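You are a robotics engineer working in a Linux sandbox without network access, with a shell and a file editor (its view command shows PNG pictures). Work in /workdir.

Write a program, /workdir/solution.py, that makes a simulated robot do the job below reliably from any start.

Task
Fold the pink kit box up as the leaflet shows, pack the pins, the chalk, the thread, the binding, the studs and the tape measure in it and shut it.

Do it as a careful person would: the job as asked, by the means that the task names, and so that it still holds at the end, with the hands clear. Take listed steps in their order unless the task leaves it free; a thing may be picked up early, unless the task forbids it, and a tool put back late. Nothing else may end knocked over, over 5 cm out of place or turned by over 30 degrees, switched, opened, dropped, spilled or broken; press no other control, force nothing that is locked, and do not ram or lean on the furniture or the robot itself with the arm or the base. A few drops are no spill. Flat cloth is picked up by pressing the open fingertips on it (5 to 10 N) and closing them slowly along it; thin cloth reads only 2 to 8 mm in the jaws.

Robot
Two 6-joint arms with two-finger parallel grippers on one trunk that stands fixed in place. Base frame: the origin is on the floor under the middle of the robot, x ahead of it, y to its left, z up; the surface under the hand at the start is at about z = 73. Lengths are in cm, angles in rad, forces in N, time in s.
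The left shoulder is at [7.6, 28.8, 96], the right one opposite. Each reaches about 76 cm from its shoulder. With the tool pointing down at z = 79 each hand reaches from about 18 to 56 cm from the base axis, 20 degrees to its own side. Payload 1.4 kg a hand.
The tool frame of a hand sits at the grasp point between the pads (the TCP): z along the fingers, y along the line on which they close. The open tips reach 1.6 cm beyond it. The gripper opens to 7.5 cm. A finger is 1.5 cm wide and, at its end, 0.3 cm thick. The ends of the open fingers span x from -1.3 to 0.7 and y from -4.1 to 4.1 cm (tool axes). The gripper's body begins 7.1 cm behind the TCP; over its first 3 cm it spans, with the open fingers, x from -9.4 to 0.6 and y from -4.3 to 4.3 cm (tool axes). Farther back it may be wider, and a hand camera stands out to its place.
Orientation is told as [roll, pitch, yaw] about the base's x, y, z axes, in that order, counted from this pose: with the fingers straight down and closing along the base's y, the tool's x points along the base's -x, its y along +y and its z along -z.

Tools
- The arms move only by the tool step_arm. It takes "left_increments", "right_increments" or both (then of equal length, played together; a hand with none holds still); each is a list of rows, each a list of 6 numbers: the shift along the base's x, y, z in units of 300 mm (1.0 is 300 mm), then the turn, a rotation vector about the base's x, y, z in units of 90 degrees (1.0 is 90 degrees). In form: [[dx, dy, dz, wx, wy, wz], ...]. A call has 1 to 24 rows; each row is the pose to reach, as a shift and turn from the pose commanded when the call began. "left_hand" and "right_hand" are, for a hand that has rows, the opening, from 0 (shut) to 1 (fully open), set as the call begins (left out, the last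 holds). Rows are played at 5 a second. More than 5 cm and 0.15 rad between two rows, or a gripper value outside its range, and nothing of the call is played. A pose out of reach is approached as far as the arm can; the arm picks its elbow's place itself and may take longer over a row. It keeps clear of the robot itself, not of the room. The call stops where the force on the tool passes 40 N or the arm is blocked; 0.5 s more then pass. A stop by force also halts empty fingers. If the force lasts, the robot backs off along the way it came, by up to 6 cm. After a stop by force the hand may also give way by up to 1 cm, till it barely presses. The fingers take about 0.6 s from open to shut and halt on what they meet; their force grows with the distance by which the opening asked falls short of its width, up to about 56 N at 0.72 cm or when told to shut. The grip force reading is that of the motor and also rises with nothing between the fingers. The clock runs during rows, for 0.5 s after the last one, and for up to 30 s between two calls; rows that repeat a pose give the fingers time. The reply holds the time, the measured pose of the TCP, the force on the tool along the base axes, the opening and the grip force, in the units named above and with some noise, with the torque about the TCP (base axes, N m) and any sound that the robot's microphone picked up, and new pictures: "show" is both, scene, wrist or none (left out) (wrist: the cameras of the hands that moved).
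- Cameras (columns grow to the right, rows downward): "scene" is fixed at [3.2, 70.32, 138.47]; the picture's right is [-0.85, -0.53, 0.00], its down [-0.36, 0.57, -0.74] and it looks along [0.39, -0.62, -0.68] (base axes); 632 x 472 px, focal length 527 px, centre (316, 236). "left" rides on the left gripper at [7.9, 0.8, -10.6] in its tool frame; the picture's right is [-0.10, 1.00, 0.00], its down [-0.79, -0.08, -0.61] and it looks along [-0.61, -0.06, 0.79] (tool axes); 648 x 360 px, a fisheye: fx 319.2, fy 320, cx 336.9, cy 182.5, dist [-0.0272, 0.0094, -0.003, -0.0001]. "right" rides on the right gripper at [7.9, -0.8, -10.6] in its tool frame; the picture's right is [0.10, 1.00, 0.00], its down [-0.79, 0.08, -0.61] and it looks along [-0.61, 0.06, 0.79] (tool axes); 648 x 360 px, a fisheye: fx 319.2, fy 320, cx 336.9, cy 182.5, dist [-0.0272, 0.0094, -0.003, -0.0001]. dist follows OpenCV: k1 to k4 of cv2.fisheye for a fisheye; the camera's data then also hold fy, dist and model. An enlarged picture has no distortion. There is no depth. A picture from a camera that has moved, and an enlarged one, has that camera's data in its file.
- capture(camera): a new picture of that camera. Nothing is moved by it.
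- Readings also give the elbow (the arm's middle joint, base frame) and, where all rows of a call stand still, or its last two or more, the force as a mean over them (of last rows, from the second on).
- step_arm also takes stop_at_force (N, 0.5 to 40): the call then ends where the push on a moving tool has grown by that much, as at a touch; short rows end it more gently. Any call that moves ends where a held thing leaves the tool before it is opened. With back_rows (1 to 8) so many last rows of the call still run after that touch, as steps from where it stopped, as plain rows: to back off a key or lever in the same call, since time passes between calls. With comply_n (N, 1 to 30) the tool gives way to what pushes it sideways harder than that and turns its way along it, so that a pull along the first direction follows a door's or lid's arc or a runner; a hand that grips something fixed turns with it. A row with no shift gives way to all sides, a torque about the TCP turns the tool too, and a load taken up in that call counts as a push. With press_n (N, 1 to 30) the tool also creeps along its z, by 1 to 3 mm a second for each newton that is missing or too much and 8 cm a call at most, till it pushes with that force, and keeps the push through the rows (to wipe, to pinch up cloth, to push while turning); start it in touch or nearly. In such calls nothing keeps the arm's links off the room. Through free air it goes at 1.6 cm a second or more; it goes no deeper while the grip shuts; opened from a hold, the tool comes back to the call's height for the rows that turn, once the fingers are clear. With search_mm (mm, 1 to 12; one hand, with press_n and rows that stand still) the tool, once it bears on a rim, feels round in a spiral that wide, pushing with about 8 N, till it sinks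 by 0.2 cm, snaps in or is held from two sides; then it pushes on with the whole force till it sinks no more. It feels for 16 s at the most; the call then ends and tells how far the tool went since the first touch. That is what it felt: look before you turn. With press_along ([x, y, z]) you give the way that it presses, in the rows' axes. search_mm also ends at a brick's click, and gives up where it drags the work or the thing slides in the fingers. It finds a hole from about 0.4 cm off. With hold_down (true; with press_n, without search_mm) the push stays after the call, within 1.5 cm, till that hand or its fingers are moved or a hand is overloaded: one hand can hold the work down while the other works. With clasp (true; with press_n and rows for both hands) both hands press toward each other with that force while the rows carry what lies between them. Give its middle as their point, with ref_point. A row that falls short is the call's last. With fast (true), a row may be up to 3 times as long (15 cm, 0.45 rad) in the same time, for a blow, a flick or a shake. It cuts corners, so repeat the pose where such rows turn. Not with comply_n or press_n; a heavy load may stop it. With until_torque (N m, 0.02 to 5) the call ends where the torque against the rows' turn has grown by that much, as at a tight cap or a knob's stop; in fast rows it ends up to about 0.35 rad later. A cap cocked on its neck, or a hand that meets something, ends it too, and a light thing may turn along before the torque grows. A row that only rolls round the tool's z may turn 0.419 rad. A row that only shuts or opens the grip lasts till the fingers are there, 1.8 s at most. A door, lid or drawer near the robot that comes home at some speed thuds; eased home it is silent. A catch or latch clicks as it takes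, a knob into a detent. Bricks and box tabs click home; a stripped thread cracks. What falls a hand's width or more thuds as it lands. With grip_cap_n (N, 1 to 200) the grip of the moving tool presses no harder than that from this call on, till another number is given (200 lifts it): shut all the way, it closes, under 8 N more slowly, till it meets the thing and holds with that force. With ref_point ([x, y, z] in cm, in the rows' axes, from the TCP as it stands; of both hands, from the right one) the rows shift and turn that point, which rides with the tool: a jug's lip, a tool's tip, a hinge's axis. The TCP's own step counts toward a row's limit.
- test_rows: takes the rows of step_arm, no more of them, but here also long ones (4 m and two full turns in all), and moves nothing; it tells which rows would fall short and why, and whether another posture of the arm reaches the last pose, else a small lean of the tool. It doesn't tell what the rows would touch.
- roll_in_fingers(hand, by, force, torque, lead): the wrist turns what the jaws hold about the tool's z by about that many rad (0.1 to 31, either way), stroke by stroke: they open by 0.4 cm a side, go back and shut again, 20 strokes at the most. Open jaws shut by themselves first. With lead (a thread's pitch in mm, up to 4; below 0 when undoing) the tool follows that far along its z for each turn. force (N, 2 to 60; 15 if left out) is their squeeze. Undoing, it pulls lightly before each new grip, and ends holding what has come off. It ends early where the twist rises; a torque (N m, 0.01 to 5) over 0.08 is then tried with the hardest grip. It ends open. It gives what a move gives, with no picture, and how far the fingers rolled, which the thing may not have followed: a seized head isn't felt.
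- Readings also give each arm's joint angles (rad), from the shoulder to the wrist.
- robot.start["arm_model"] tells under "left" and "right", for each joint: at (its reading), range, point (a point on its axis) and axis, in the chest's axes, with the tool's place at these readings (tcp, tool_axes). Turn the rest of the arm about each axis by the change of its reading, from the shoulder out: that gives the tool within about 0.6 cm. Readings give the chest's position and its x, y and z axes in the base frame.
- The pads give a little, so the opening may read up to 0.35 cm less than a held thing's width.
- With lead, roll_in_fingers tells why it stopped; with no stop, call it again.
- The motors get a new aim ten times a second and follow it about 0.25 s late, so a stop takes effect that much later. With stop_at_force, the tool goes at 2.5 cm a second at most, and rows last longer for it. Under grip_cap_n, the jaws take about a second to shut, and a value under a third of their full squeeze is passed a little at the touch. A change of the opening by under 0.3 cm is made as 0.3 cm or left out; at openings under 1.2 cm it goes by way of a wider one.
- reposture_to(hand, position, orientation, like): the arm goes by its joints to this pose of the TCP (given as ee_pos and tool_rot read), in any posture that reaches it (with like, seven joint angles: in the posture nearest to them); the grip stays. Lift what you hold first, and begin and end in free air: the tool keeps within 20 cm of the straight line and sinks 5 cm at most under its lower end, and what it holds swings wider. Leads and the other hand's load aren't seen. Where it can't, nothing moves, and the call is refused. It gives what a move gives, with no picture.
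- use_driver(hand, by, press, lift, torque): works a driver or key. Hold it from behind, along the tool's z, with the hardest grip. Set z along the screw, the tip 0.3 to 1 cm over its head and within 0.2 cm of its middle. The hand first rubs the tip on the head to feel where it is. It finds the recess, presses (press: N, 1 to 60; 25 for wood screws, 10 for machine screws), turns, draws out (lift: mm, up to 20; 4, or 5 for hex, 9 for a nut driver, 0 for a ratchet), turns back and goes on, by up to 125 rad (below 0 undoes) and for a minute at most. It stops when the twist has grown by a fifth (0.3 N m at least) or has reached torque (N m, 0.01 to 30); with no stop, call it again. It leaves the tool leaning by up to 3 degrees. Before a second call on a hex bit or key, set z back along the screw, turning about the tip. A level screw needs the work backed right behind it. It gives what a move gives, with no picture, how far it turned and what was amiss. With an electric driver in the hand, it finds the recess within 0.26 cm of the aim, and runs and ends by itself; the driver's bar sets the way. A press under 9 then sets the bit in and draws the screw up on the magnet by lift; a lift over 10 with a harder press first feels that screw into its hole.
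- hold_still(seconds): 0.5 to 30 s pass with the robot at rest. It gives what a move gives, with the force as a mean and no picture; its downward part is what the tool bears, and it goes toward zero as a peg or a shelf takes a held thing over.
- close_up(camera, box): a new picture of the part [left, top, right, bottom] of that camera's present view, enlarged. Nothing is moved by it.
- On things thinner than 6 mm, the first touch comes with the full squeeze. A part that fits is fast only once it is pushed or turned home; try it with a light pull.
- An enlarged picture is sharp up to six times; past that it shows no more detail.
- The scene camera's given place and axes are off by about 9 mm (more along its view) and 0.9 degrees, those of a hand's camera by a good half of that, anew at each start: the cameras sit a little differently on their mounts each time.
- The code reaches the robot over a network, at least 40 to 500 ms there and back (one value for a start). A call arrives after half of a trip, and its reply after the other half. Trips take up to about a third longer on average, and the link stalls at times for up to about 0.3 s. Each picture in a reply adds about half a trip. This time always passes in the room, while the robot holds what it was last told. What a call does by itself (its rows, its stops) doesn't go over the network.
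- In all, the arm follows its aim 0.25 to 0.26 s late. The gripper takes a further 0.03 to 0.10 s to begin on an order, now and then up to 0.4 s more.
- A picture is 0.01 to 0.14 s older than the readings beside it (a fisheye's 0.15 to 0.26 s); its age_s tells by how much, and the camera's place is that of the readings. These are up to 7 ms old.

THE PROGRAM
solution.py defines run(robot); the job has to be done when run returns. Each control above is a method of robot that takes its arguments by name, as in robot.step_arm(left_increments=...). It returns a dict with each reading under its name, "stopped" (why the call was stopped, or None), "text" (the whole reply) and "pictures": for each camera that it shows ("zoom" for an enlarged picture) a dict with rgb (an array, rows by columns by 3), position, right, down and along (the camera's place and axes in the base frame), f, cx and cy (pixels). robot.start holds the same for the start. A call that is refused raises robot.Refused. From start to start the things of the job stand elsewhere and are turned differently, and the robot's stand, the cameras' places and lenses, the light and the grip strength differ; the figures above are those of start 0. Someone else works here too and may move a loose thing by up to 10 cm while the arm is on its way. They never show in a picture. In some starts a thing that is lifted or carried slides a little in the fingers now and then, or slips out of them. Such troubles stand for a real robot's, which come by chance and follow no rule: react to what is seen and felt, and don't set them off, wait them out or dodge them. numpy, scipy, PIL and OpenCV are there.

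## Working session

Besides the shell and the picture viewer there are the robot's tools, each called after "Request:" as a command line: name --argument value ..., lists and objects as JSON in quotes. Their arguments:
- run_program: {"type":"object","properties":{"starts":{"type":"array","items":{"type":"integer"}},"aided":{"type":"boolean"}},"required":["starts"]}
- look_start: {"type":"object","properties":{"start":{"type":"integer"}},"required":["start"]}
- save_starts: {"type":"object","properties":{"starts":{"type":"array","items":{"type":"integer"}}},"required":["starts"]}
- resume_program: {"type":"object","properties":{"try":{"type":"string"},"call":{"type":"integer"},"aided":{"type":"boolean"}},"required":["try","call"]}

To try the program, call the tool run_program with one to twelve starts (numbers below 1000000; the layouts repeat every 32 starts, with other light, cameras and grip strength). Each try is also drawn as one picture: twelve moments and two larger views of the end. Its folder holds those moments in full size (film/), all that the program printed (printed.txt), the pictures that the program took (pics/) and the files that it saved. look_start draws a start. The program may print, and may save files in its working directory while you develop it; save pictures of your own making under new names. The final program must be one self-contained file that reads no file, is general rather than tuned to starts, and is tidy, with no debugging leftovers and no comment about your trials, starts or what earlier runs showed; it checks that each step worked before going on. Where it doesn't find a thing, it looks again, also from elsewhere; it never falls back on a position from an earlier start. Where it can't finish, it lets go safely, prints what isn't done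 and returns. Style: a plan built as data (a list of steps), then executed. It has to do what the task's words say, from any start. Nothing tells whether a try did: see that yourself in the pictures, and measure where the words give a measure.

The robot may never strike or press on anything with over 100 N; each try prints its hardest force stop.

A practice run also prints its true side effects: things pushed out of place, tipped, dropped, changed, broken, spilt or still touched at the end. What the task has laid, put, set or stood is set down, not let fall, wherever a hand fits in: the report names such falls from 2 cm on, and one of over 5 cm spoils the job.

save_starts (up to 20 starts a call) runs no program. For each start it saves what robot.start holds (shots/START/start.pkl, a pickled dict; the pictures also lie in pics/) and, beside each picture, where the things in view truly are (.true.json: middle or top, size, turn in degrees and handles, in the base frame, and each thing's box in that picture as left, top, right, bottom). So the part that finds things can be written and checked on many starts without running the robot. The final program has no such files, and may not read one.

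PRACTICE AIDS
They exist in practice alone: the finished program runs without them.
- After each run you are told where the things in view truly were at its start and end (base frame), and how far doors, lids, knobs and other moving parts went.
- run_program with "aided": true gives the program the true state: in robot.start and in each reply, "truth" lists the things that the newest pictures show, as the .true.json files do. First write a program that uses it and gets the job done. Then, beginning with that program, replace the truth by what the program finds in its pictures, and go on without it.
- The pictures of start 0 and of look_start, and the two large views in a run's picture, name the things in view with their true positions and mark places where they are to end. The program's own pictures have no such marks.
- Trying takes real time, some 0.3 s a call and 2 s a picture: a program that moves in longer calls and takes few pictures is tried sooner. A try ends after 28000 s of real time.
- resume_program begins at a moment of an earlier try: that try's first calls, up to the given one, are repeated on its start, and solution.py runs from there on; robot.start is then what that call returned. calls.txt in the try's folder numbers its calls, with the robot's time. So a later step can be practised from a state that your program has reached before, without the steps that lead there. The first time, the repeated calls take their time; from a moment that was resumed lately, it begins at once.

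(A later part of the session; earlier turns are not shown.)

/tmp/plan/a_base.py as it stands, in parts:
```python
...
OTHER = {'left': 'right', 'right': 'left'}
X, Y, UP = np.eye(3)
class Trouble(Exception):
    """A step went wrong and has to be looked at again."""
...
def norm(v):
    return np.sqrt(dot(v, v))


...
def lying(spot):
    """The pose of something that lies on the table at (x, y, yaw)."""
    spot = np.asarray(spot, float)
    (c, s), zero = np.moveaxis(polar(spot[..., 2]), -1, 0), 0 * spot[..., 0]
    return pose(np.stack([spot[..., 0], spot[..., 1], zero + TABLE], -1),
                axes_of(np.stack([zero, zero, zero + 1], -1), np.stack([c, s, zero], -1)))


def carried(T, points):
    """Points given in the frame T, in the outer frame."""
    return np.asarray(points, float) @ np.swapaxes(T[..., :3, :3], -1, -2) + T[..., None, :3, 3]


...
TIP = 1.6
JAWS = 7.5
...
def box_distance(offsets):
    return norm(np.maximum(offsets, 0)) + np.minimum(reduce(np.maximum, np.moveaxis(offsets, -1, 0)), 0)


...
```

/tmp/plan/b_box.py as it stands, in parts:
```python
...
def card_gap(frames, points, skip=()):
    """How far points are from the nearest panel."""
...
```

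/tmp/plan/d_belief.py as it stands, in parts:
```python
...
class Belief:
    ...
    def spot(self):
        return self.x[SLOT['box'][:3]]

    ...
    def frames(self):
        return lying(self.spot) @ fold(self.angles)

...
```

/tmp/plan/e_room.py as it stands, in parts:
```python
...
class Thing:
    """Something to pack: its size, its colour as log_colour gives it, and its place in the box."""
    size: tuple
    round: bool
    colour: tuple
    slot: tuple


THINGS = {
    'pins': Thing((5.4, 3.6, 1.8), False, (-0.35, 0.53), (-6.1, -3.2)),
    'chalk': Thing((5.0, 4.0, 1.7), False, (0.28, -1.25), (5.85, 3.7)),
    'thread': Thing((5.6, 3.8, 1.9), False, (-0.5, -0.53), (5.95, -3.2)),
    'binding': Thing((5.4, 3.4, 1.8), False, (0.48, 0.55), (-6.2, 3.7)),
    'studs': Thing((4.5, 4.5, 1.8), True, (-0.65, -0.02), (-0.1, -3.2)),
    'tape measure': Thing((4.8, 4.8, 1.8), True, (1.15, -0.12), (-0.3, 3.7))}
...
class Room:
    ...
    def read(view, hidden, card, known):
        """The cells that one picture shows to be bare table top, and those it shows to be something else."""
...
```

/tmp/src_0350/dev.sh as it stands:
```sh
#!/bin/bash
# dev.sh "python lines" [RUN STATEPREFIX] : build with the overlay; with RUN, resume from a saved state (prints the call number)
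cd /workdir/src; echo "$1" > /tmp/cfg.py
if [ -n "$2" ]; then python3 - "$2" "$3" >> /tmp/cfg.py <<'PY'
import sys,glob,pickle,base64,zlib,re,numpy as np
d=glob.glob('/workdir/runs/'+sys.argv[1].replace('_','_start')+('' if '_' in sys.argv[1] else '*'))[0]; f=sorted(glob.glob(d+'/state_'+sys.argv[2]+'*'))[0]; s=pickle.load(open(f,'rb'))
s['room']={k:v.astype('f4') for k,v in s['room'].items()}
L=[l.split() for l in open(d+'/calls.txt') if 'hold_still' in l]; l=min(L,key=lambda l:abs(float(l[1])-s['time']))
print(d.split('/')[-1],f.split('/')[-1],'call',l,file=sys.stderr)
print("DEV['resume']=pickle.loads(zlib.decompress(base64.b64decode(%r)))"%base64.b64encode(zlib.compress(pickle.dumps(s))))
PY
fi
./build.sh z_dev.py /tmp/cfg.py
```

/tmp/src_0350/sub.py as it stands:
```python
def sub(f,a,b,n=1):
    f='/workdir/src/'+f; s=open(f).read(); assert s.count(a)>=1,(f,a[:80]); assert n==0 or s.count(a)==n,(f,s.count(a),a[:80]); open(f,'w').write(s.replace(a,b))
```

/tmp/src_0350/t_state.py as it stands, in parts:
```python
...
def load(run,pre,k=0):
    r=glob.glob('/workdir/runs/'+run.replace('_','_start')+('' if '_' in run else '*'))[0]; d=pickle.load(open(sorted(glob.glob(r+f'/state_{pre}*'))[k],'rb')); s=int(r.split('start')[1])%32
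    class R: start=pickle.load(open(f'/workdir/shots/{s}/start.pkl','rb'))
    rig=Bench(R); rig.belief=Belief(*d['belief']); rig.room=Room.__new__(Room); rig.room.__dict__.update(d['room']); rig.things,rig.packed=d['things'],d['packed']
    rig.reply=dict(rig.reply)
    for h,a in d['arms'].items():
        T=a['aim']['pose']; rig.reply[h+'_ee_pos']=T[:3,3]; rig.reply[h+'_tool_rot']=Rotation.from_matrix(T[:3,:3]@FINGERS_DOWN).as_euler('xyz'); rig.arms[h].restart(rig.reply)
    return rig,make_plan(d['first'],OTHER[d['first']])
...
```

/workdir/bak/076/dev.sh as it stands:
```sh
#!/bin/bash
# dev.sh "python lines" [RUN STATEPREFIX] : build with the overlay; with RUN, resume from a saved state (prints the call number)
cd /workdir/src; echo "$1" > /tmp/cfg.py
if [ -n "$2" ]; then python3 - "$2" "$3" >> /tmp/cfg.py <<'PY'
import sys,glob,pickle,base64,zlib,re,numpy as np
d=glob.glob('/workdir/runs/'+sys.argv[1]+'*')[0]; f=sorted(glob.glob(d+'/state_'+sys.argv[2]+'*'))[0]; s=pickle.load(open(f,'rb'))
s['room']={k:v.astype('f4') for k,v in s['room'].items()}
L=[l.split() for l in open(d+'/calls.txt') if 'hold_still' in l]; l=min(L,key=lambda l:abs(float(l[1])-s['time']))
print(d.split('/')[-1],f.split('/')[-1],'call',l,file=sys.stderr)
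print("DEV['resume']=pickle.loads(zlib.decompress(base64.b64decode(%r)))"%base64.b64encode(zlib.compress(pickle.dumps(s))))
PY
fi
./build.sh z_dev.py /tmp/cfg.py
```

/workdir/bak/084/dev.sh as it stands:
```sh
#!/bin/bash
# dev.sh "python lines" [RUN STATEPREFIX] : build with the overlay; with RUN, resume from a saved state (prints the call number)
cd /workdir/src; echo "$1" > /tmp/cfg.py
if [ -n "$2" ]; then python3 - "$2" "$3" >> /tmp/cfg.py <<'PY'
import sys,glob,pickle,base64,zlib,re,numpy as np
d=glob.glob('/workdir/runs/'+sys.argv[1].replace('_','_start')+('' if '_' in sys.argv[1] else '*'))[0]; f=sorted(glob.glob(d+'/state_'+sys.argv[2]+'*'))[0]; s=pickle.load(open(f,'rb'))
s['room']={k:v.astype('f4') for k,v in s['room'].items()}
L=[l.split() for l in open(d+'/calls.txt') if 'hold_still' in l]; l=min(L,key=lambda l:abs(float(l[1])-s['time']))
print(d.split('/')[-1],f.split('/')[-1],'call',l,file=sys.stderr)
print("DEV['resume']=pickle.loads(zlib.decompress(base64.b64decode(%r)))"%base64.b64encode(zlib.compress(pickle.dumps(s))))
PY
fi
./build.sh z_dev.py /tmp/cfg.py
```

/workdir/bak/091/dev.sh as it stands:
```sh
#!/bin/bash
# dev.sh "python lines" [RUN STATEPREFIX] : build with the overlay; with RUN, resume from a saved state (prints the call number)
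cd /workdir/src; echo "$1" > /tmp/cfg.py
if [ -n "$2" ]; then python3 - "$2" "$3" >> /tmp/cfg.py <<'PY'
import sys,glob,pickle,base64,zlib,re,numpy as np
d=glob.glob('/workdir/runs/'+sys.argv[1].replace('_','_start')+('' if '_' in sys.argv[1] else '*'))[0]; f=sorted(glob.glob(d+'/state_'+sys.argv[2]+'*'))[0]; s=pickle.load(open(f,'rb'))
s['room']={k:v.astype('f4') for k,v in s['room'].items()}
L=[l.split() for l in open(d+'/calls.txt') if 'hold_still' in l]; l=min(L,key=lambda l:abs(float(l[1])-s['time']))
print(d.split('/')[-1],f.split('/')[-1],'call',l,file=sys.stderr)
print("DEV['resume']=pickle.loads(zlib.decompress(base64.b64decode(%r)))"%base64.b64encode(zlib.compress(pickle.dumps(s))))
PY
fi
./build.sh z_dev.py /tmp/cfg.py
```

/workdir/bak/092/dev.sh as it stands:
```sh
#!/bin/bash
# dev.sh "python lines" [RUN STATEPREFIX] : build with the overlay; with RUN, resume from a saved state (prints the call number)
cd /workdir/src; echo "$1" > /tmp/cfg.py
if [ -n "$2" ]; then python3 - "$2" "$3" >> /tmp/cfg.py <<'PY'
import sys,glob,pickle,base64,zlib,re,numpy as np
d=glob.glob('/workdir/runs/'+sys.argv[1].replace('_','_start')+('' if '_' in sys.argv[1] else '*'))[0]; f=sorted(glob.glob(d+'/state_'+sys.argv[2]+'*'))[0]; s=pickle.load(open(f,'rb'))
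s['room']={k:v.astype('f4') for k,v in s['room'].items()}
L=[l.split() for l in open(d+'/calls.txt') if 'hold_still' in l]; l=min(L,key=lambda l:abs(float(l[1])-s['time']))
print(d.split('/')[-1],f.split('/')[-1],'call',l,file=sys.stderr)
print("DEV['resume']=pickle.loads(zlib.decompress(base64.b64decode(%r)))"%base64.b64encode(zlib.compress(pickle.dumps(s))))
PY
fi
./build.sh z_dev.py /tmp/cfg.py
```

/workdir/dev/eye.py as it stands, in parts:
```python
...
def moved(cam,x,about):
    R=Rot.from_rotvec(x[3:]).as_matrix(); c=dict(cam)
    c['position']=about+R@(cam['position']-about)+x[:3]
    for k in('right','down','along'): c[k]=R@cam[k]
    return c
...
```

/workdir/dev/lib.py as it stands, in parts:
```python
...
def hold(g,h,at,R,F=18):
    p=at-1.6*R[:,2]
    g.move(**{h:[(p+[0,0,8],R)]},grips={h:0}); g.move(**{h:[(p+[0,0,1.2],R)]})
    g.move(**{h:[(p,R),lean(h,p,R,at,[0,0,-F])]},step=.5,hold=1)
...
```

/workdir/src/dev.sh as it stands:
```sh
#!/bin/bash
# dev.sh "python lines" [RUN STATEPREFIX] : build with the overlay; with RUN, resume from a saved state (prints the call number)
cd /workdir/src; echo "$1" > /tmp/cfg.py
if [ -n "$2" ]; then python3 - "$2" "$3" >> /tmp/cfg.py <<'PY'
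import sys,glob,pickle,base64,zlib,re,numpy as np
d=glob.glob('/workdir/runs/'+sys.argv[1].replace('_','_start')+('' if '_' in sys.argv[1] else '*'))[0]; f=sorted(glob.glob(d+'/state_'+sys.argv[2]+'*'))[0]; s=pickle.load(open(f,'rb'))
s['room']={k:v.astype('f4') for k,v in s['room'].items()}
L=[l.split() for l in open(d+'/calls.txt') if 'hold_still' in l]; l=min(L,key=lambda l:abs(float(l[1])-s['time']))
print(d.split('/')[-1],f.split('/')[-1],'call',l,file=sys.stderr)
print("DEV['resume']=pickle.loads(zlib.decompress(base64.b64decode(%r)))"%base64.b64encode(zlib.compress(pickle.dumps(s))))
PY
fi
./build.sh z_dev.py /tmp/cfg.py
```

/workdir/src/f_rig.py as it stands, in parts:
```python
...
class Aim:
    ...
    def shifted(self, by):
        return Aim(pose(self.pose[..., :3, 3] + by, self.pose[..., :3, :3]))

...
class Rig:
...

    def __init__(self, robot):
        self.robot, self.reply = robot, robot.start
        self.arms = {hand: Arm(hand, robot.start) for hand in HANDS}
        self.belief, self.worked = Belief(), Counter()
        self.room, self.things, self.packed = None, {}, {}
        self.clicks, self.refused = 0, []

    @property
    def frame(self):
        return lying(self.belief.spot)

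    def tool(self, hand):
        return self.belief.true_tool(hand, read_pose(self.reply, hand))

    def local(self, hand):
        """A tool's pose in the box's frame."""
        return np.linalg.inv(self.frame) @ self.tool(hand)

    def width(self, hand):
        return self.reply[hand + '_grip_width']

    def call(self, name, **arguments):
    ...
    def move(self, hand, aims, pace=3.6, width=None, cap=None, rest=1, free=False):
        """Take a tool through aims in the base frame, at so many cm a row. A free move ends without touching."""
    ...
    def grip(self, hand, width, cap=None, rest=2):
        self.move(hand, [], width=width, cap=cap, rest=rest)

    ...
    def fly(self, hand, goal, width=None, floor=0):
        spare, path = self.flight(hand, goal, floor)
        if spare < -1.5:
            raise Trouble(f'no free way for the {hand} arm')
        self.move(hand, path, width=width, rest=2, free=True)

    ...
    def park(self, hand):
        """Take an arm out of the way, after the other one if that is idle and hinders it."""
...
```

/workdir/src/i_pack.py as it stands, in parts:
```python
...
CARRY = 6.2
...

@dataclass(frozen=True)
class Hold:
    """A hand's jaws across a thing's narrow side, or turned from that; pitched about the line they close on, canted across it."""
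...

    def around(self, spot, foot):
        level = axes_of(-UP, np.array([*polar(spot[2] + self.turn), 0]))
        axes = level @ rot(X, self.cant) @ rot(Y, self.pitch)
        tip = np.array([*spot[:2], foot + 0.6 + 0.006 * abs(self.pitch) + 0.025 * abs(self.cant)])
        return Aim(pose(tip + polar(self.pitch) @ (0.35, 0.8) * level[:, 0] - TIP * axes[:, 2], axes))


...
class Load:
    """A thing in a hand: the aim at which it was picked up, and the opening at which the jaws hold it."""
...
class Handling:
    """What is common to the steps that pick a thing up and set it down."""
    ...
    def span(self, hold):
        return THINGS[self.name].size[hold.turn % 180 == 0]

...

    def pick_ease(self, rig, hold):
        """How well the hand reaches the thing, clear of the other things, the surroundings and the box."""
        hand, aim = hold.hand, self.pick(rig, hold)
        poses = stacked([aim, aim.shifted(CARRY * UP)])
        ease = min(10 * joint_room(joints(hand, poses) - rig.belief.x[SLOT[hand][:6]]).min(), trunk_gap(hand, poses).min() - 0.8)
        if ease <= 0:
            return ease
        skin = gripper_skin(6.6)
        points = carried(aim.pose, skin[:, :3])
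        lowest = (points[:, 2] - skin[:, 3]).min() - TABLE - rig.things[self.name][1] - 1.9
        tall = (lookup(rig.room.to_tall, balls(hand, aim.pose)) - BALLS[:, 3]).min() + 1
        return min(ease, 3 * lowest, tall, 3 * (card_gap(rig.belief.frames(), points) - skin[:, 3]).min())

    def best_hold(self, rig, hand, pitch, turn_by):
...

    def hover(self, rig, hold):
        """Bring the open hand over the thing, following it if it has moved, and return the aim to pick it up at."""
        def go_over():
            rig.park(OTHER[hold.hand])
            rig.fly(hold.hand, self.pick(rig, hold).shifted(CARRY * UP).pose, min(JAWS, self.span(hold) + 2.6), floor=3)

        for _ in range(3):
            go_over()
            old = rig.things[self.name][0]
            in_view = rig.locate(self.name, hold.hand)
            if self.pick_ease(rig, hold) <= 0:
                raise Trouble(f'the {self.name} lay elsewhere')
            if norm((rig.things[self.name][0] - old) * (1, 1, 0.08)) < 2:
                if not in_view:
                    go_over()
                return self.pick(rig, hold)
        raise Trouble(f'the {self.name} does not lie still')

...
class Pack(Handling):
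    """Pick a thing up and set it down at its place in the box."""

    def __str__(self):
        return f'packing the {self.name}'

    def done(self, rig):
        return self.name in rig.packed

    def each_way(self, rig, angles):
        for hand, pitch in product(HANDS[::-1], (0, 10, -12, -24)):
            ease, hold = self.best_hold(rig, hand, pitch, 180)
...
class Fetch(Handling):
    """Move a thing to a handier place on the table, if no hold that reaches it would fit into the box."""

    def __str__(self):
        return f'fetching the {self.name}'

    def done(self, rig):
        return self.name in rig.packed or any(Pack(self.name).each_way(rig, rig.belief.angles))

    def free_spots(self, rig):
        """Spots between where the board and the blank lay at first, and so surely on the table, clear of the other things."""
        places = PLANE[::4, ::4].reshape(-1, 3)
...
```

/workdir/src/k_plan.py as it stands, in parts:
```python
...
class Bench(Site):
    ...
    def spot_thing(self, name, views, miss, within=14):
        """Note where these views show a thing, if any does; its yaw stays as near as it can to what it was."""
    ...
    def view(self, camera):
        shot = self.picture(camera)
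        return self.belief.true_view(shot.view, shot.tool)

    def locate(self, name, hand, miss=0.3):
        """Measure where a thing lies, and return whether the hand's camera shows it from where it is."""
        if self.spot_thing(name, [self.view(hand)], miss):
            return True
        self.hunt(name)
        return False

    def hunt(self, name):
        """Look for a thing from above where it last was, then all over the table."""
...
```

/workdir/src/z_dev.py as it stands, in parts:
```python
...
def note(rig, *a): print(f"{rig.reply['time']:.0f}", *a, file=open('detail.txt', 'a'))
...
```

View /tmp/a.png

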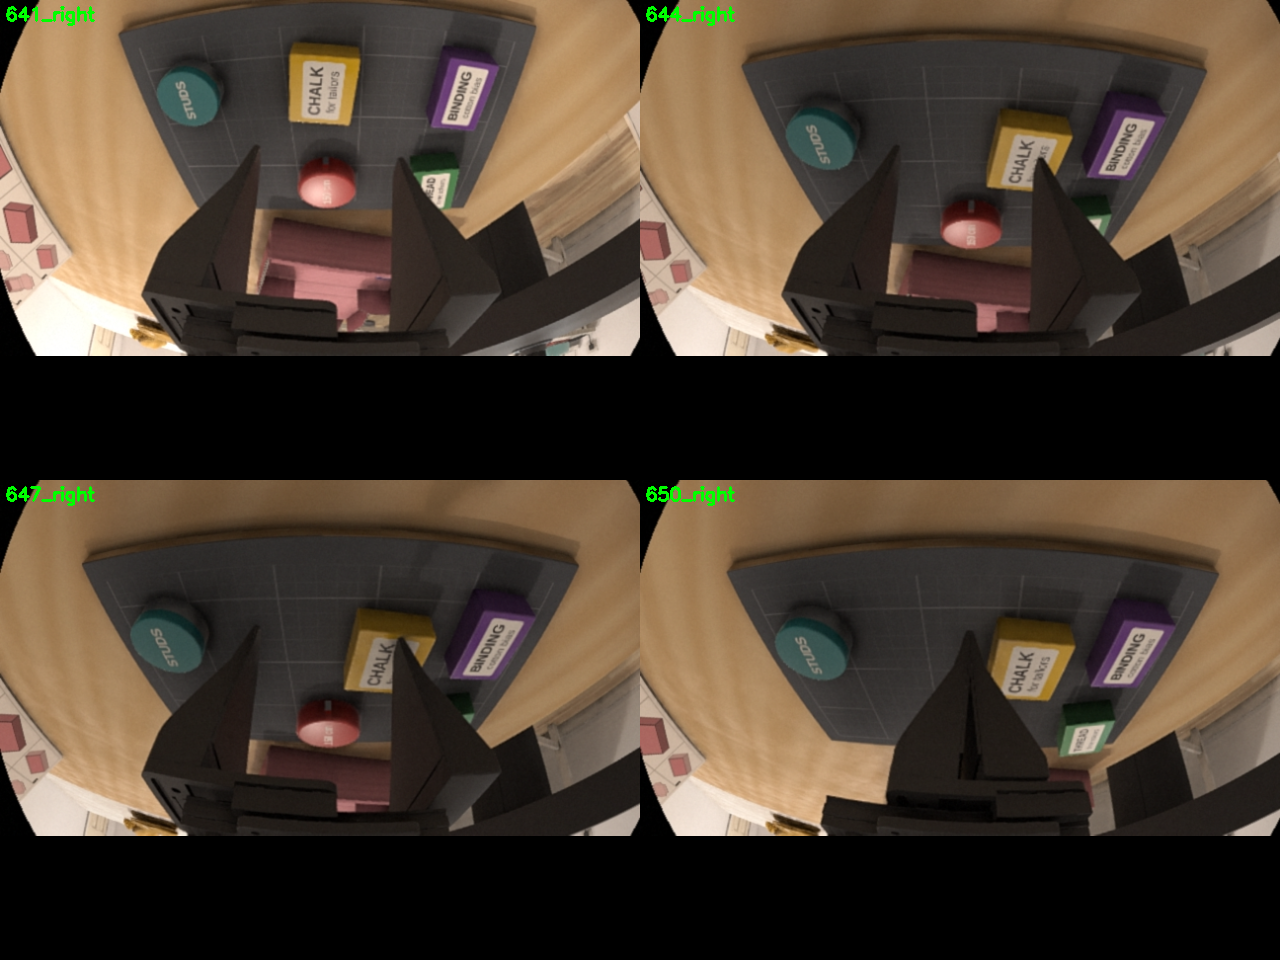

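```bash
cd /workdir/runs/106_start114/pics; ls *right.png | sed -n 10,32p | tr '\n' ' '; grep -n -i "chalk" ../*.txt | grep -v detail | head; cat ../free.txt | head -0; N=3 S=520 ../../../pz 684_right.png 686_right.png 689_right.png 692_right.png $(ls *right.png | sed -n 20,24p)
```

```text
684_right.png 686_right.png 689_right.png 692_right.png 695_right.png 698_right.png 701_right.png 704_right.png 718_right.png 722_right.png 729_right.png 732_right.png 735_right.png 738_right.png 741_right.png 744_right.png 747_right.png 761_right.png 765_right.png 772_right.png 775_right.png 778_right.png 781_right.png ../printed.txt:1:While packing the chalk: the jaws did not close on the chalk
../printed.txt:2:While packing the chalk: the jaws did not close on the chalk
../printed.txt:3:While packing the chalk: the jaws did not close on the chalk
```

View /tmp/a.png

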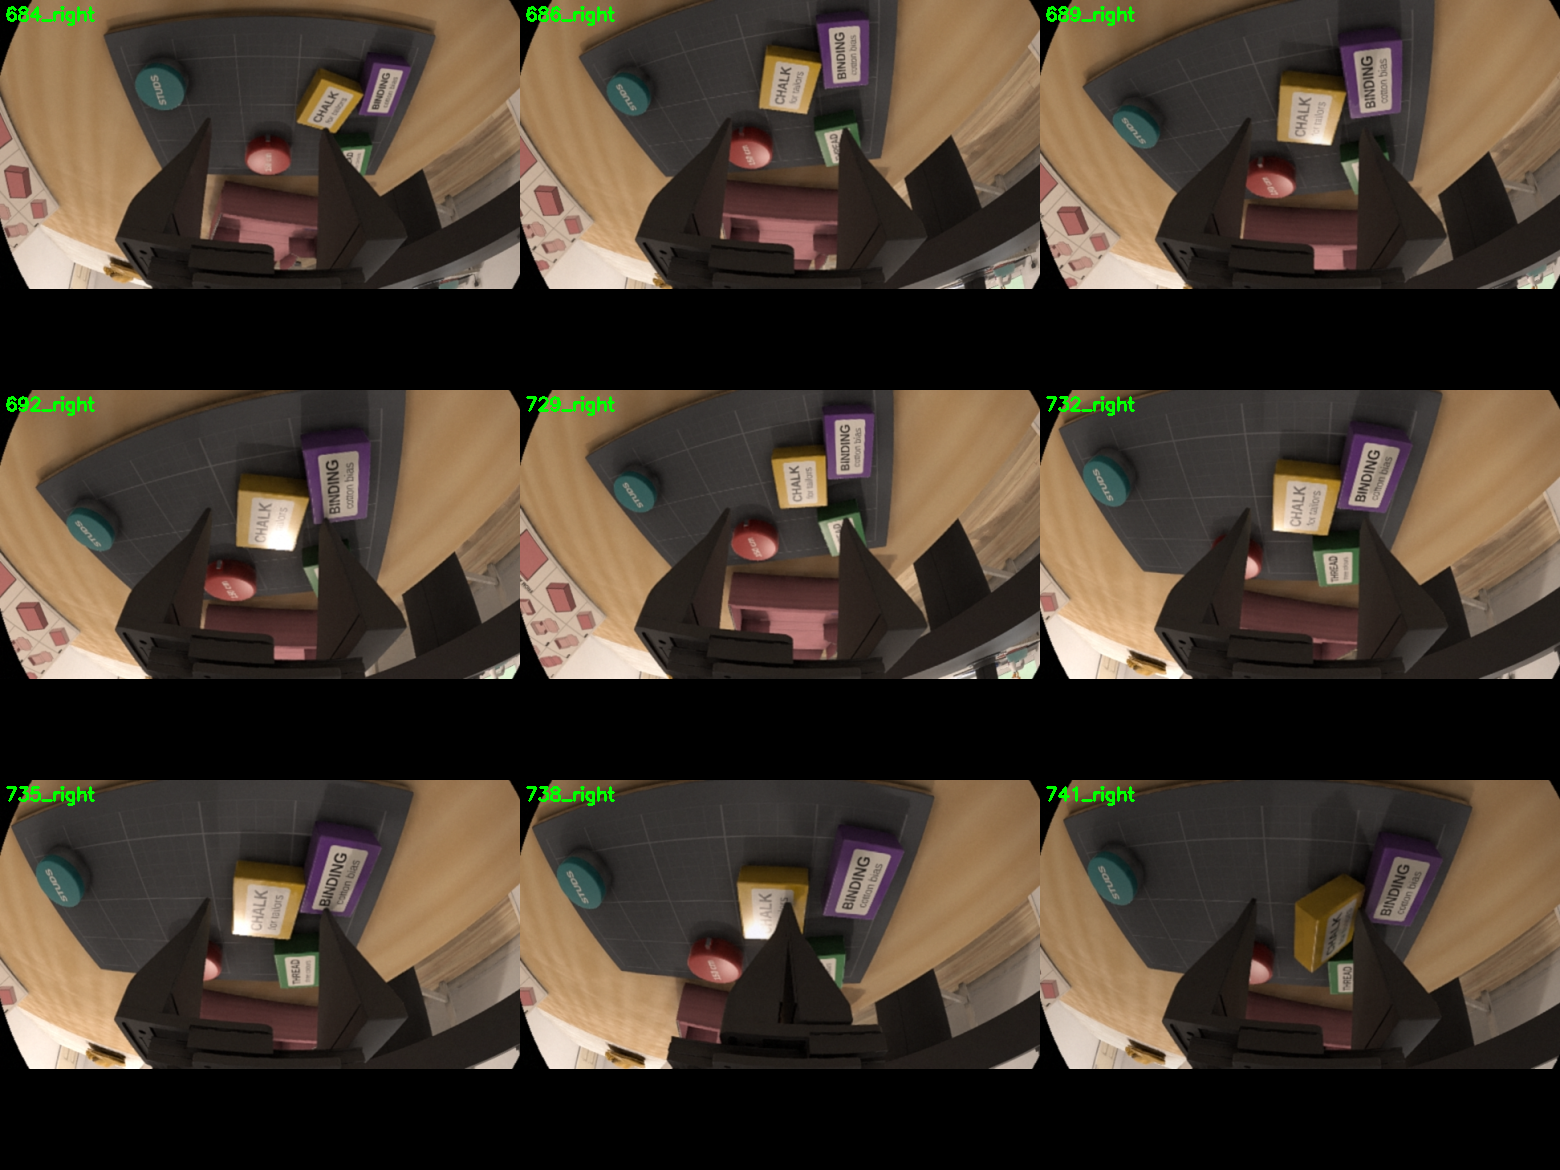

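```bash
cd /workdir; grep -E "packing|fetching" runs/{088,098,099,102,104}_start*/printed.txt | sed -e 's/runs.//' -e 's/.printed.txt//' | cut -c1-130; ls runs/104_start115/state_22*; src/dev.sh "DEV.update(stop=23,trace=[22],once=1)" 104_115 22_162
```

```text
088_start50:While packing the studs: the studs lay elsewhere
088_start52:While packing the binding: the binding lay elsewhere
088_start53:While packing the studs: the jaws did not close on the studs
098_start55:While packing the chalk: the chalk lay elsewhere
098_start58:While packing the tape measure: the jaws did not close on the tape measure
098_start58:While packing the tape measure: the tape measure lay elsewhere
098_start60:While packing the pins: the pins slipped out
098_start61:Not done: raising the front wall, locking the inner wall, turning in the left back ear, turning in the right back ear,
098_start63:While packing the tape measure: the tape measure slipped out
098_start64:While packing the pins: the jaws did not close on the pins
099_start69:While packing the chalk: the chalk lay elsewhere
099_start75:While packing the tape measure: the tape measure lay elsewhere
099_start77:While packing the pins: the jaws did not close on the pins
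099_start77:While packing the chalk: the chalk slipped out
102_start100:While packing the binding: the binding lay elsewhere
102_start66:While fetching the studs: the jaws did not close on the studs
102_start66:While fetching the studs: the jaws did not close on the studs
102_start66:While fetching the studs: the studs lay elsewhere
102_start66:While fetching the studs: the jaws did not close on the studs
102_start66:While fetching the studs: the studs lay elsewhere
102_start66:While fetching the studs: the jaws did not close on the studs
102_start66:While fetching the studs: the studs lay elsewhere
102_start66:While fetching the studs: the studs seemed out of reach
102_start66:Not done: fetching the studs, packing the studs, fetching the tape measure, packing the tape measure, raising the back
102_start68:While packing the thread: the jaws did not close on the thread
102_start98:While packing the studs: the studs slipped out
104_start106:While packing the pins: the arm fell short
104_start106:While packing the pins: the jaws did not close on the pins
104_start106:While packing the pins: the jaws did not close on the pins
104_start106:While packing the pins: the pins lay elsewhere
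104_start109:While packing the pins: the jaws did not close on the pins
104_start109:While packing the studs: stopped in row 3 (right hand): the force on the tool passed its limit at 40 N (the readings 
104_start109:While packing the tape measure: the arm fell short
104_start109:While packing the tape measure: the tape measure lay elsewhere
104_start111:While packing the binding: the jaws did not close on the binding
104_start114:While packing the chalk: the jaws did not close on the chalk
104_start114:While packing the chalk: the jaws did not close on the chalk
104_start114:While packing the chalk: the jaws did not close on the chalk
104_start114:While packing the studs: the studs lay elsewhere
104_start115:While packing the chalk: the chalk lay elsewhere
104_start115:While packing the chalk: the chalk slipped out
104_start115:While packing the chalk: the chalk slipped out
104_start116:While packing the chalk: the chalk lay elsewhere
runs/104_start115/state_22_1530.7.pkl
runs/104_start115/state_22_1623.9.pkl
runs/104_start115/state_22_1728.4.pkl
runs/104_start115/state_22_1836.8.pkl
2647 ../solution.py104_start115 state_22_1623.9.pkl call ['601', '1623.9', 's', 'hold_still']
```

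Request:
resume_program --try "104_start115" --call 601 --aided true

```text
start 115: the program ran to its end; ended at 1733 s after 44 calls; force stops 0; side effects: none; picture: runs/107_start115/film.png
truly, at the start (base frame, cm): pink kit box middle [48.1, 23.5, 73.1], turned 43.0 degrees; pins middle [39.0, -13.5, 74.8], turned 74.0 degrees; pink kit box inside top [48.0, 23.7, 73.3], turned 43.0 degrees; chalk middle [50.7, -7.6, 74.7], turned 64.0 degrees; thread middle [55.9, -19.7, 74.8], turned 78.0 degrees; binding middle [59.2, -10.7, 74.8], turned 67.0 degrees; studs middle [42.3, -4.5, 74.8], turned 70.0 degrees; tape measure middle [47.5, -16.4, 74.8], turned 70.0 degrees; pink kit box left side middle [38.5, 14.7, 73.1], turned to 0.0 degrees (shut 90.0, open 0.0); pink kit box left back ear middle [31.4, 22.5, 73.1], turned to 0.0 degrees (shut 90.0, open 0.0); pink kit box left front ear middle [45.8, 6.8, 73.1], turned to -0.0 degrees (shut 90.0, open 0.0); small work board middle [49.1, -12.1, 73.4], turned 70.0 degrees; pink kit box left lid wing middle [25.1, 30.8, 73.1], turned to 0.0 degrees (shut 90.0, open 0.0); pink kit box back wall middle [41.0, 31.3, 73.1], turned to -0.0 degrees (shut 90.0, open 0.0); pink kit box front wall middle [55.3, 15.7, 73.1], turned to -0.0 degrees (shut 90.0, open 0.0); pink kit box lid middle [34.2, 38.8, 73.1], turned to 0.0 degrees (shut 90.0, open 0.0)
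truly, at the end (base frame, cm): pink kit box middle [33.0, 11.2, 73.2], turned 3.0 degrees; pins middle [27.1, 7.9, 74.2], turned 92.0 degrees; pink kit box inside top [33.0, 11.3, 73.3], turned 3.0 degrees; chalk middle [50.6, -7.9, 74.7], turned 63.0 degrees; thread middle [55.9, -19.7, 74.8], turned 78.0 degrees; binding middle [59.2, -10.7, 74.8], turned 67.0 degrees; studs middle [42.3, -4.5, 74.8], turned 70.0 degrees; tape measure middle [47.5, -16.4, 74.8], turned 70.0 degrees; pink kit box right lid wing middle [42.2, 32.5, 75.0], turned to 93.6 degrees (shut 90.0, open 0.0); pink kit box right back ear middle [40.6, 19.3, 75.6], turned to 89.9 degrees (shut 90.0, open 0.0); pink kit box lid middle [32.1, 31.8, 73.1], turned to 0.0 degrees (shut 90.0, open 0.0); pink kit box lid flap middle [31.8, 40.4, 74.8], turned to 59.0 degrees (shut 90.0, open 0.0); pink kit box back wall middle [32.6, 21.7, 73.1], turned to -0.0 degrees (shut 90.0, open 0.0); pink kit box right side middle [43.7, 11.6, 75.6], turned to 89.6 degrees (shut 90.0, open 0.0); pink kit box left back ear middle [24.7, 18.8, 75.6], turned to 85.4 degrees (shut 90.0, open 0.0); pink kit box left lid wing middle [22.0, 31.6, 75.0], turned to 93.3 degrees (shut 90.0, open 0.0)
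truly, parts that move: pink kit box left side turns from 90 (shut) to 0 (open) degrees: 0 at the start, 0 to 143.9 on the way, 89.2 at the end; pink kit box left back ear turns from 90 (shut) to 0 (open) degrees: 0 at the start, -18.1 to 147.4 on the way, 85.4 at the end; pink kit box left front ear turns from 90 (shut) to 0 (open) degrees: -0 at the start, -17.7 to 147.5 on the way, 89.6 at the end; pink kit box left lid wing turns from 90 (shut) to 0 (open) degrees: 0 at the start, 0 to 156.3 on the way, 93.3 at the end; pink kit box back wall turns from 90 (shut) to 0 (open) degrees: -0 at the start, -1.8 to 1 on the way, -0 at the end; pink kit box front wall turns from 90 (shut) to 0 (open) degrees: -0 at the start, -0.2 to 90.7 on the way, 89.4 at the end; pink kit box lid turns from 90 (shut) to 0 (open) degrees: 0 at the start, -0.2 to 2.2 on the way, 0 at the end; pink kit box right back ear turns from 90 (shut) to 0 (open) degrees: 0 at the start, -18.5 to 154.6 on the way, 89.9 at the end
While packing the chalk: the chalk slipped out
stopped
cpu 7
```

```bash
cd /workdir; d=$(ls -d runs/10[6-9]_start115 | tail -1); echo $d; ./det $(basename $d | sed s/_start/_/) | head -12; cd $d/pics; ../../../pz $(ls *right.png | head -6)
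```

```text
runs/107_start115
1625 == 22 packing the chalk Hold(hand='right', pitch=-24, turn=180, cant=0) 2.0
1630 thing chalk True [0.05] [-0.4 0.4 1.1] 
1632 * take:2020 [0.3 -0.5] 3.0 lfe=90 fw=89 rbe=90 rs=90 wt=84 iw=95 rfe=90 r: F[2 1 1] w6.71 off[-0.1 -0.1 -0. ]
1634 * take:2021 [0.3 -0.5] 3.0 lfe=90 fw=89 rbe=90 rs=90 wt=84 iw=95 rfe=90 r: F[0 0 0] w6.71 off[-0.1 -0. 0.1]
1639 * take:2022 [0.3 -0.5] 3.0 lfe=90 fw=89 rbe=90 rs=90 wt=84 iw=95 rfe=90 r: F[2 0 0] w3.96 off[-0.2 -0.1 -0.2]
1642 STOP stopped in row 5 (right hand): the held thing left the tool []
1643 * brin:1943 [0.3 -0.5] 3.0 lfe=90 fw=89 rbe=90 rs=90 wt=84 iw=95 rfe=90 r: F[5 1 0] w0.0 off[0. -0.1 0.1]
1654 thing chalk True [0.05, 0.11, 0.17] [-0.5 0.5 -0.5] 
While packing the chalk: the chalk slipped out
1657 * retr:2420 [0.3 -0.5] 3.0 lfe=90 fw=89 rbe=90 rs=90 wt=84 iw=95 rfe=90 r: F[-2 -1 0] w7.49 off[-0. 0. -0.]
1727 see llrrs 0.89 (33,12,3) e[-0.4 0.5 -0.1] lf=52/59
stopped
```

View /tmp/a.png

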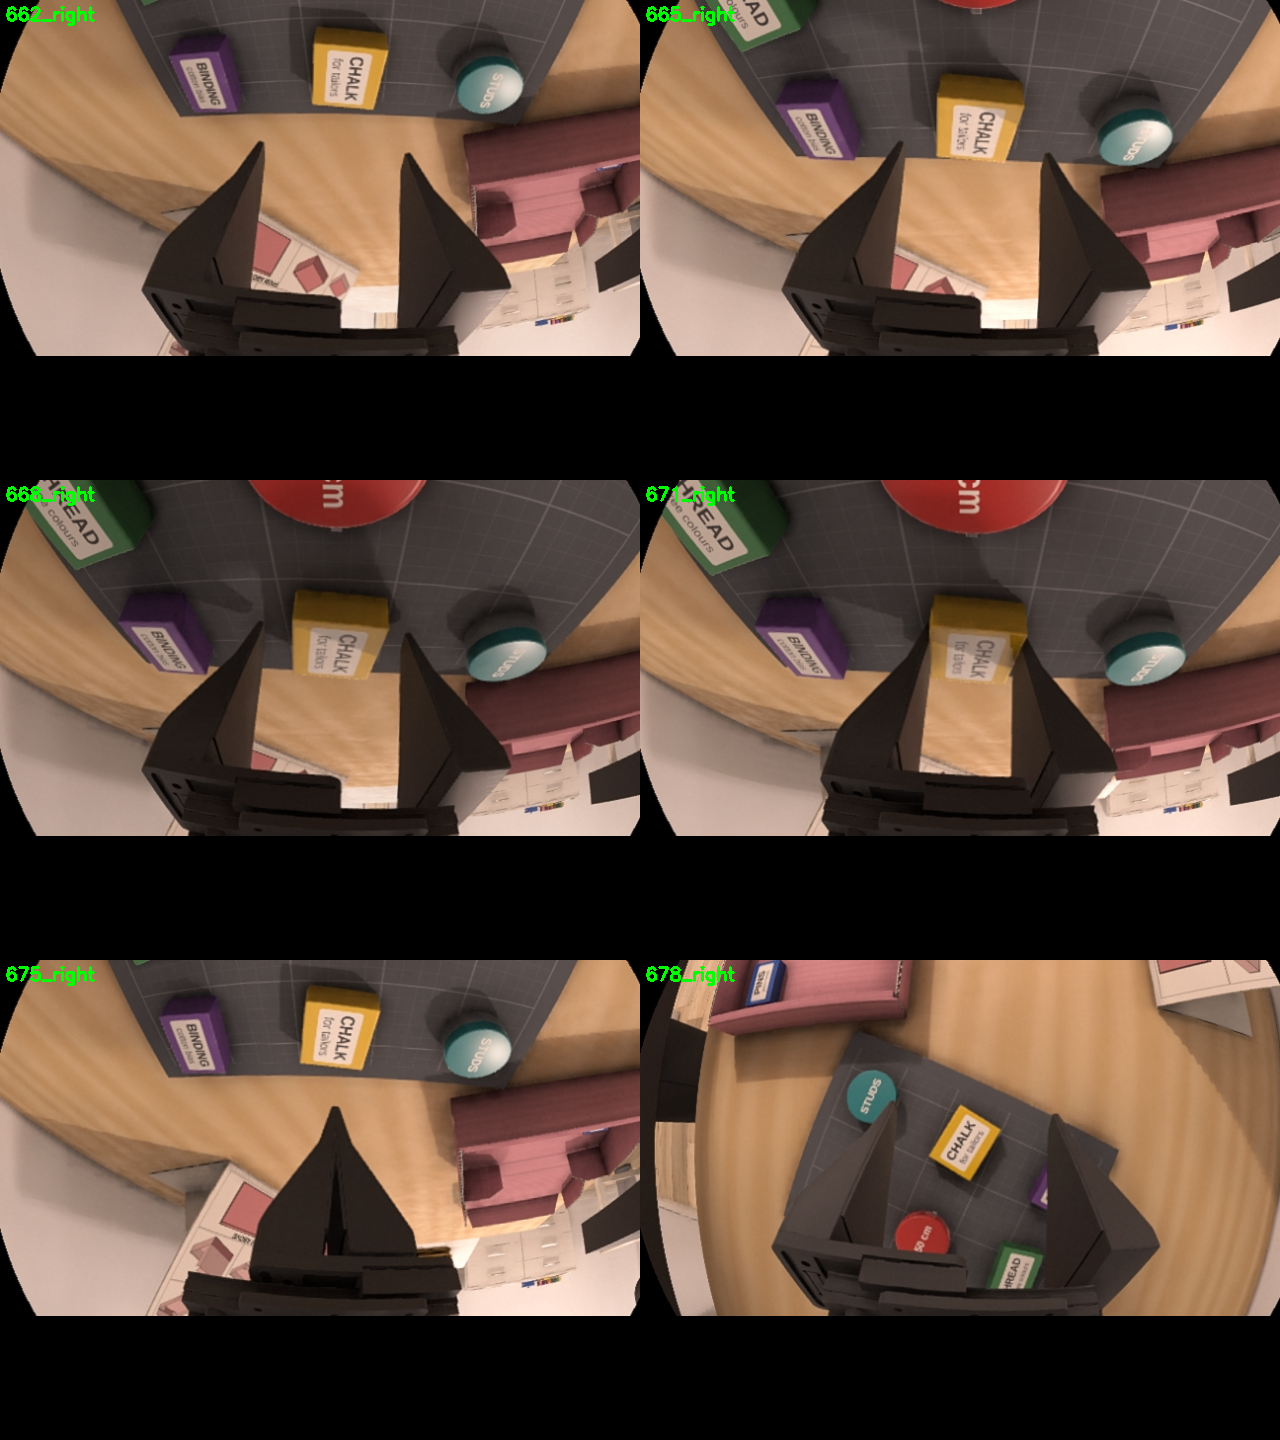

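```bash
cd /workdir; cat > /tmp/e2.py <<'EOF'
import sys; sys.path.insert(0,'/workdir/src')
from sub import sub
sub('i_pack.py','''    def around(self, spot, foot):
''','''    @property
    def clearance(self):
        """How high above what the thing lies on the lowest point of the open fingers is to be."""
        return 0.35 - 0.025 * abs(self.cant)

    def around(self, spot, foot):
''')
sub('i_pack.py','foot + 0.6 + 0.006 * abs(self.pitch) + 0.025 * abs(self.cant)])','foot + self.clearance + 0.0105 * abs(self.pitch) + 0.058 * abs(self.cant)])')
sub('i_pack.py','''    def pick_ease(self, rig, hold):
''','''    def finger_room(self, rig, hold):
        """The gap to the other things where the fingers go down beside this one."""
        faces = carried(lying(rig.things[self.name][0] + (0, 0, hold.turn)), list(product((-1.5, 0, 1.5), self.span(hold) * Y[:2] - self.span(hold) / 2, [0])))
        return min(THINGS[name].gap(spot, faces).min() for name, (spot, _) in rig.things.items() if name != self.name)

    def opening(self, rig, hold):
        return min(JAWS, self.span(hold) + np.clip(self.finger_room(rig, hold) - 0.3, 0.9, 2.6))

    def pick_ease(self, rig, hold):
''')
sub('i_pack.py','''        faces = carried(lying(rig.things[self.name][0] + (0, 0, hold.turn)), list(product((-1.5, 0, 1.5), self.span(hold) * Y[:2] - self.span(hold) / 2, [0])))
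''','''        half = self.span(hold) / 2
        faces = carried(lying(rig.things[self.name][0] + (0, 0, hold.turn)), list(product((-1.5, 0, 1.5), (half, -half), [0])))
''')
sub('i_pack.py','''        return min(ease, 3 * lowest, tall, 3 * (card_gap(rig.belief.frames(), points) - skin[:, 3]).min())
''','''        card = (card_gap(rig.belief.frames(), points) - skin[:, 3]).min()
        return min(ease, 3 * lowest, tall, 3 * card, max(0.1, self.finger_room(rig, hold) - 0.7))
''')
s=open('/workdir/src/i_pack.py').read()
a=s.index('    def hover(self, rig, hold):'); b=s.index('@dataclass(frozen=True)\nclass Pack(')
s=s[:a]+'''    def moved(self, rig, old):
        return norm((rig.things[self.name][0] - old) * (1, 1, 0.06))

    def hover(self, rig, hold):
        """Bring the open hand over the thing, following it if it has moved."""
        def go_over():
            rig.park(OTHER[hold.hand])
            rig.fly(hold.hand, self.pick(rig, hold).shifted(CARRY * UP).pose, self.opening(rig, hold), floor=3)

        for _ in range(3):
            go_over()
            old = rig.things[self.name][0]
            in_view = rig.locate(self.name, hold.hand)
            if self.pick_ease(rig, hold) <= self.least_ease:
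                raise Trouble(f'the {self.name} lay elsewhere')
            if self.moved(rig, old) < 2:
                if not in_view:
                    go_over()
                return
        raise Trouble(f'the {self.name} does not lie still')

    def straddle(self, rig, hold):
        """Lower the open jaws round the thing, feel for what it lies on, and return the aim just above that."""
        hand = hold.hand
        for attempt in range(3):
            self.hover(rig, hold)
            pick, old = self.pick(rig, hold), rig.things[self.name][0]
            rig.move(hand, [pick.shifted(2.5 * UP)], pace=2, width=self.opening(rig, hold), free=True)
            rig.move(hand, [pick.shifted(-1.3 * UP)], pace=0.8, rest=2)
            rise = (rig.tool(hand) - pick.pose)[2] @ (0, 0, TIP, 1) + hold.clearance
            rig.move(hand, [pick.shifted(rise * UP)], pace=1)
            in_view = rig.spot_thing(self.name, [rig.view(hand)], 0.3)
            if rise < 0.9 + 0.2 * attempt and self.moved(rig, old) < 1.2 + 0.3 * attempt and (in_view or attempt):
                return pick.shifted(rise * UP)
            rig.move(hand, [pick.shifted(CARRY * UP)], pace=2)
        raise Trouble(f'the fingers do not get down beside the {self.name}')

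    def take(self, rig, hold):
        """Close the jaws on the thing, and return it as the hand's load."""
        hand, pick = hold.hand, self.straddle(rig, hold)
        rig.grip(hand, 0, cap=22, rest=6)
        width = rig.width(hand)
        if abs(width + 0.15 - self.span(hold)) > 0.8:
            rig.grip(hand, width + 1 if width > 1 else 0)
            rig.move(hand, [pick.shifted(CARRY * UP)], pace=2)
            raise Trouble(f'the jaws did not close on the {self.name}')
        rig.load = Load(self.name, hand, pick, width)
        return rig.load


'''+s[b:]
open('/workdir/src/i_pack.py','w').write(s)
sub('i_pack.py','''    """Pick a thing up and set it down at its place in the box."""
''','''    """Pick a thing up and set it down at its place in the box."""
    least_ease = 0.15
''')
sub('i_pack.py','''    """Move a thing to a handier place on the table, if no hold that reaches it would fit into the box."""
''','''    """Move a thing to a handier place on the table, if no hold that reaches it would fit into the box."""
    least_ease = 0
''')
sub('e_room.py','''    slot: tuple

''','''    slot: tuple

    def gap(self, spot, points):
        """How far points lie beside the thing when it is at this spot."""
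        half = np.array(self.size[:2]) / 2
        rounding = half[0] * self.round
        return box_distance(abs(carried(np.linalg.inv(lying(spot)), points)[:, :2]) - half + rounding) - rounding

''')
sub('k_plan.py','''        """Measure where a thing lies, and return whether the hand's camera shows it from where it is."""
        if self.spot_thing(name, [self.view(hand)], miss):
            return True
        self.hunt(name)
        return False
''','''        """Measure where a thing and its near neighbours lie, and return whether the hand's camera shows it from where it is."""
        views = [self.view(hand)]
        if not self.spot_thing(name, views, miss):
            self.hunt(name)
            return False
        for other in THINGS:
            if other not in (name, *self.packed) and norm((self.things[other][0] - self.things[name][0])[:2]) < 8:
                self.spot_thing(other, views, 0.2)
        return True
''')
open('/workdir/src/z_dev.py','a').write('''_straddle = Handling.straddle
def dev_straddle(self, rig, hold):
    p = _straddle(self, rig, hold); note(rig, ' rise', round((p.pose - self.pick(rig, hold).pose)[2, 3], 2), 'room', round(self.finger_room(rig, hold), 1), (rig.tool(hold.hand) - p.pose)[:3, 3].round(2).tolist()); return p
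Handling.straddle = dev_straddle
''')
EOF
python3 /tmp/e2.py; src/dev.sh "DEV.update(stop=31)" 104_115 22_162
```

```text
2696 ../solution.py104_start115 state_22_1623.9.pkl call ['601', '1623.9', 's', 'hold_still']
```

Request:
resume_program --try "104_start115" --call 601 --aided true

```text
start 115: the program ran to its end; ended at 1821 s after 98 calls; force stops 0; side effects: none; picture: runs/108_start115/film.png
truly, at the start (base frame, cm): pink kit box middle [48.1, 23.5, 73.1], turned 43.0 degrees; pins middle [39.0, -13.5, 74.8], turned 74.0 degrees; pink kit box inside top [48.0, 23.7, 73.3], turned 43.0 degrees; chalk middle [50.7, -7.6, 74.7], turned 64.0 degrees; thread middle [55.9, -19.7, 74.8], turned 78.0 degrees; binding middle [59.2, -10.7, 74.8], turned 67.0 degrees; studs middle [42.3, -4.5, 74.8], turned 70.0 degrees; tape measure middle [47.5, -16.4, 74.8], turned 70.0 degrees; pink kit box left side middle [38.5, 14.7, 73.1], turned to 0.0 degrees (shut 90.0, open 0.0); pink kit box left back ear middle [31.4, 22.5, 73.1], turned to 0.0 degrees (shut 90.0, open 0.0); pink kit box left front ear middle [45.8, 6.8, 73.1], turned to -0.0 degrees (shut 90.0, open 0.0); small work board middle [49.1, -12.1, 73.4], turned 70.0 degrees; pink kit box left lid wing middle [25.1, 30.8, 73.1], turned to 0.0 degrees (shut 90.0, open 0.0); pink kit box back wall middle [41.0, 31.3, 73.1], turned to -0.0 degrees (shut 90.0, open 0.0); pink kit box front wall middle [55.3, 15.7, 73.1], turned to -0.0 degrees (shut 90.0, open 0.0); pink kit box lid middle [34.2, 38.8, 73.1], turned to 0.0 degrees (shut 90.0, open 0.0)
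truly, at the end (base frame, cm): pink kit box middle [33.0, 11.2, 73.1], turned 3.0 degrees; pins middle [27.1, 7.9, 74.2], turned 92.0 degrees; pink kit box inside top [33.0, 11.3, 73.3], turned 3.0 degrees; chalk middle [38.7, 15.4, 74.1], turned 92.0 degrees; thread middle [39.3, 8.6, 74.2], turned 93.0 degrees; binding middle [26.7, 14.9, 74.2], turned 93.0 degrees; studs middle [33.2, 8.3, 74.2], turned -138.0 degrees; tape measure middle [32.6, 15.0, 74.2], turned -108.0 degrees; pink kit box left back ear middle [24.7, 18.8, 75.6], turned to 85.4 degrees (shut 90.0, open 0.0); pink kit box back wall middle [32.6, 21.7, 73.2], turned to 0.0 degrees (shut 90.0, open 0.0); pink kit box right back ear middle [40.6, 19.3, 75.6], turned to 89.9 degrees (shut 90.0, open 0.0); pink kit box wall top middle [33.4, 3.3, 78.0], turned to 84.0 degrees (shut 90.0, open 0.0); pink kit box inner wall middle [33.4, 3.7, 75.7], turned to 95.1 degrees (shut 90.0, open 0.0); pink kit box left side middle [22.4, 10.7, 75.6], turned to 89.1 degrees (shut 90.0, open 0.0); pink kit box front wall middle [33.4, 3.0, 75.6], turned to 89.4 degrees (shut 90.0, open 0.0); pink kit box right side middle [43.7, 11.6, 75.6], turned to 89.6 degrees (shut 90.0, open 0.0)
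truly, parts that move: pink kit box left side turns from 90 (shut) to 0 (open) degrees: 0 at the start, 0 to 89.1 on the way, 89.1 at the end; pink kit box left back ear turns from 90 (shut) to 0 (open) degrees: 0 at the start, 0 to 85.4 on the way, 85.4 at the end; pink kit box left front ear turns from 90 (shut) to 0 (open) degrees: -0 at the start, -0 to 89.6 on the way, 89.6 at the end; pink kit box left lid wing turns from 90 (shut) to 0 (open) degrees: 0 at the start, 0 to 93.3 on the way, 93.3 at the end; pink kit box back wall turns from 90 (shut) to 0 (open) degrees: -0 at the start, -0 to -0 on the way, 0 at the end; pink kit box front wall turns from 90 (shut) to 0 (open) degrees: -0 at the start, -0 to 89.4 on the way, 89.4 at the end; pink kit box lid turns from 90 (shut) to 0 (open) degrees: 0 at the start, 0 to 0 on the way, -0 at the end; pink kit box right lid wing turns from 90 (shut) to 0 (open) degrees: 93.6 at the start, 93.6 to 93.6 on the way, 93.6 at the end
stopped
cpu 11
```

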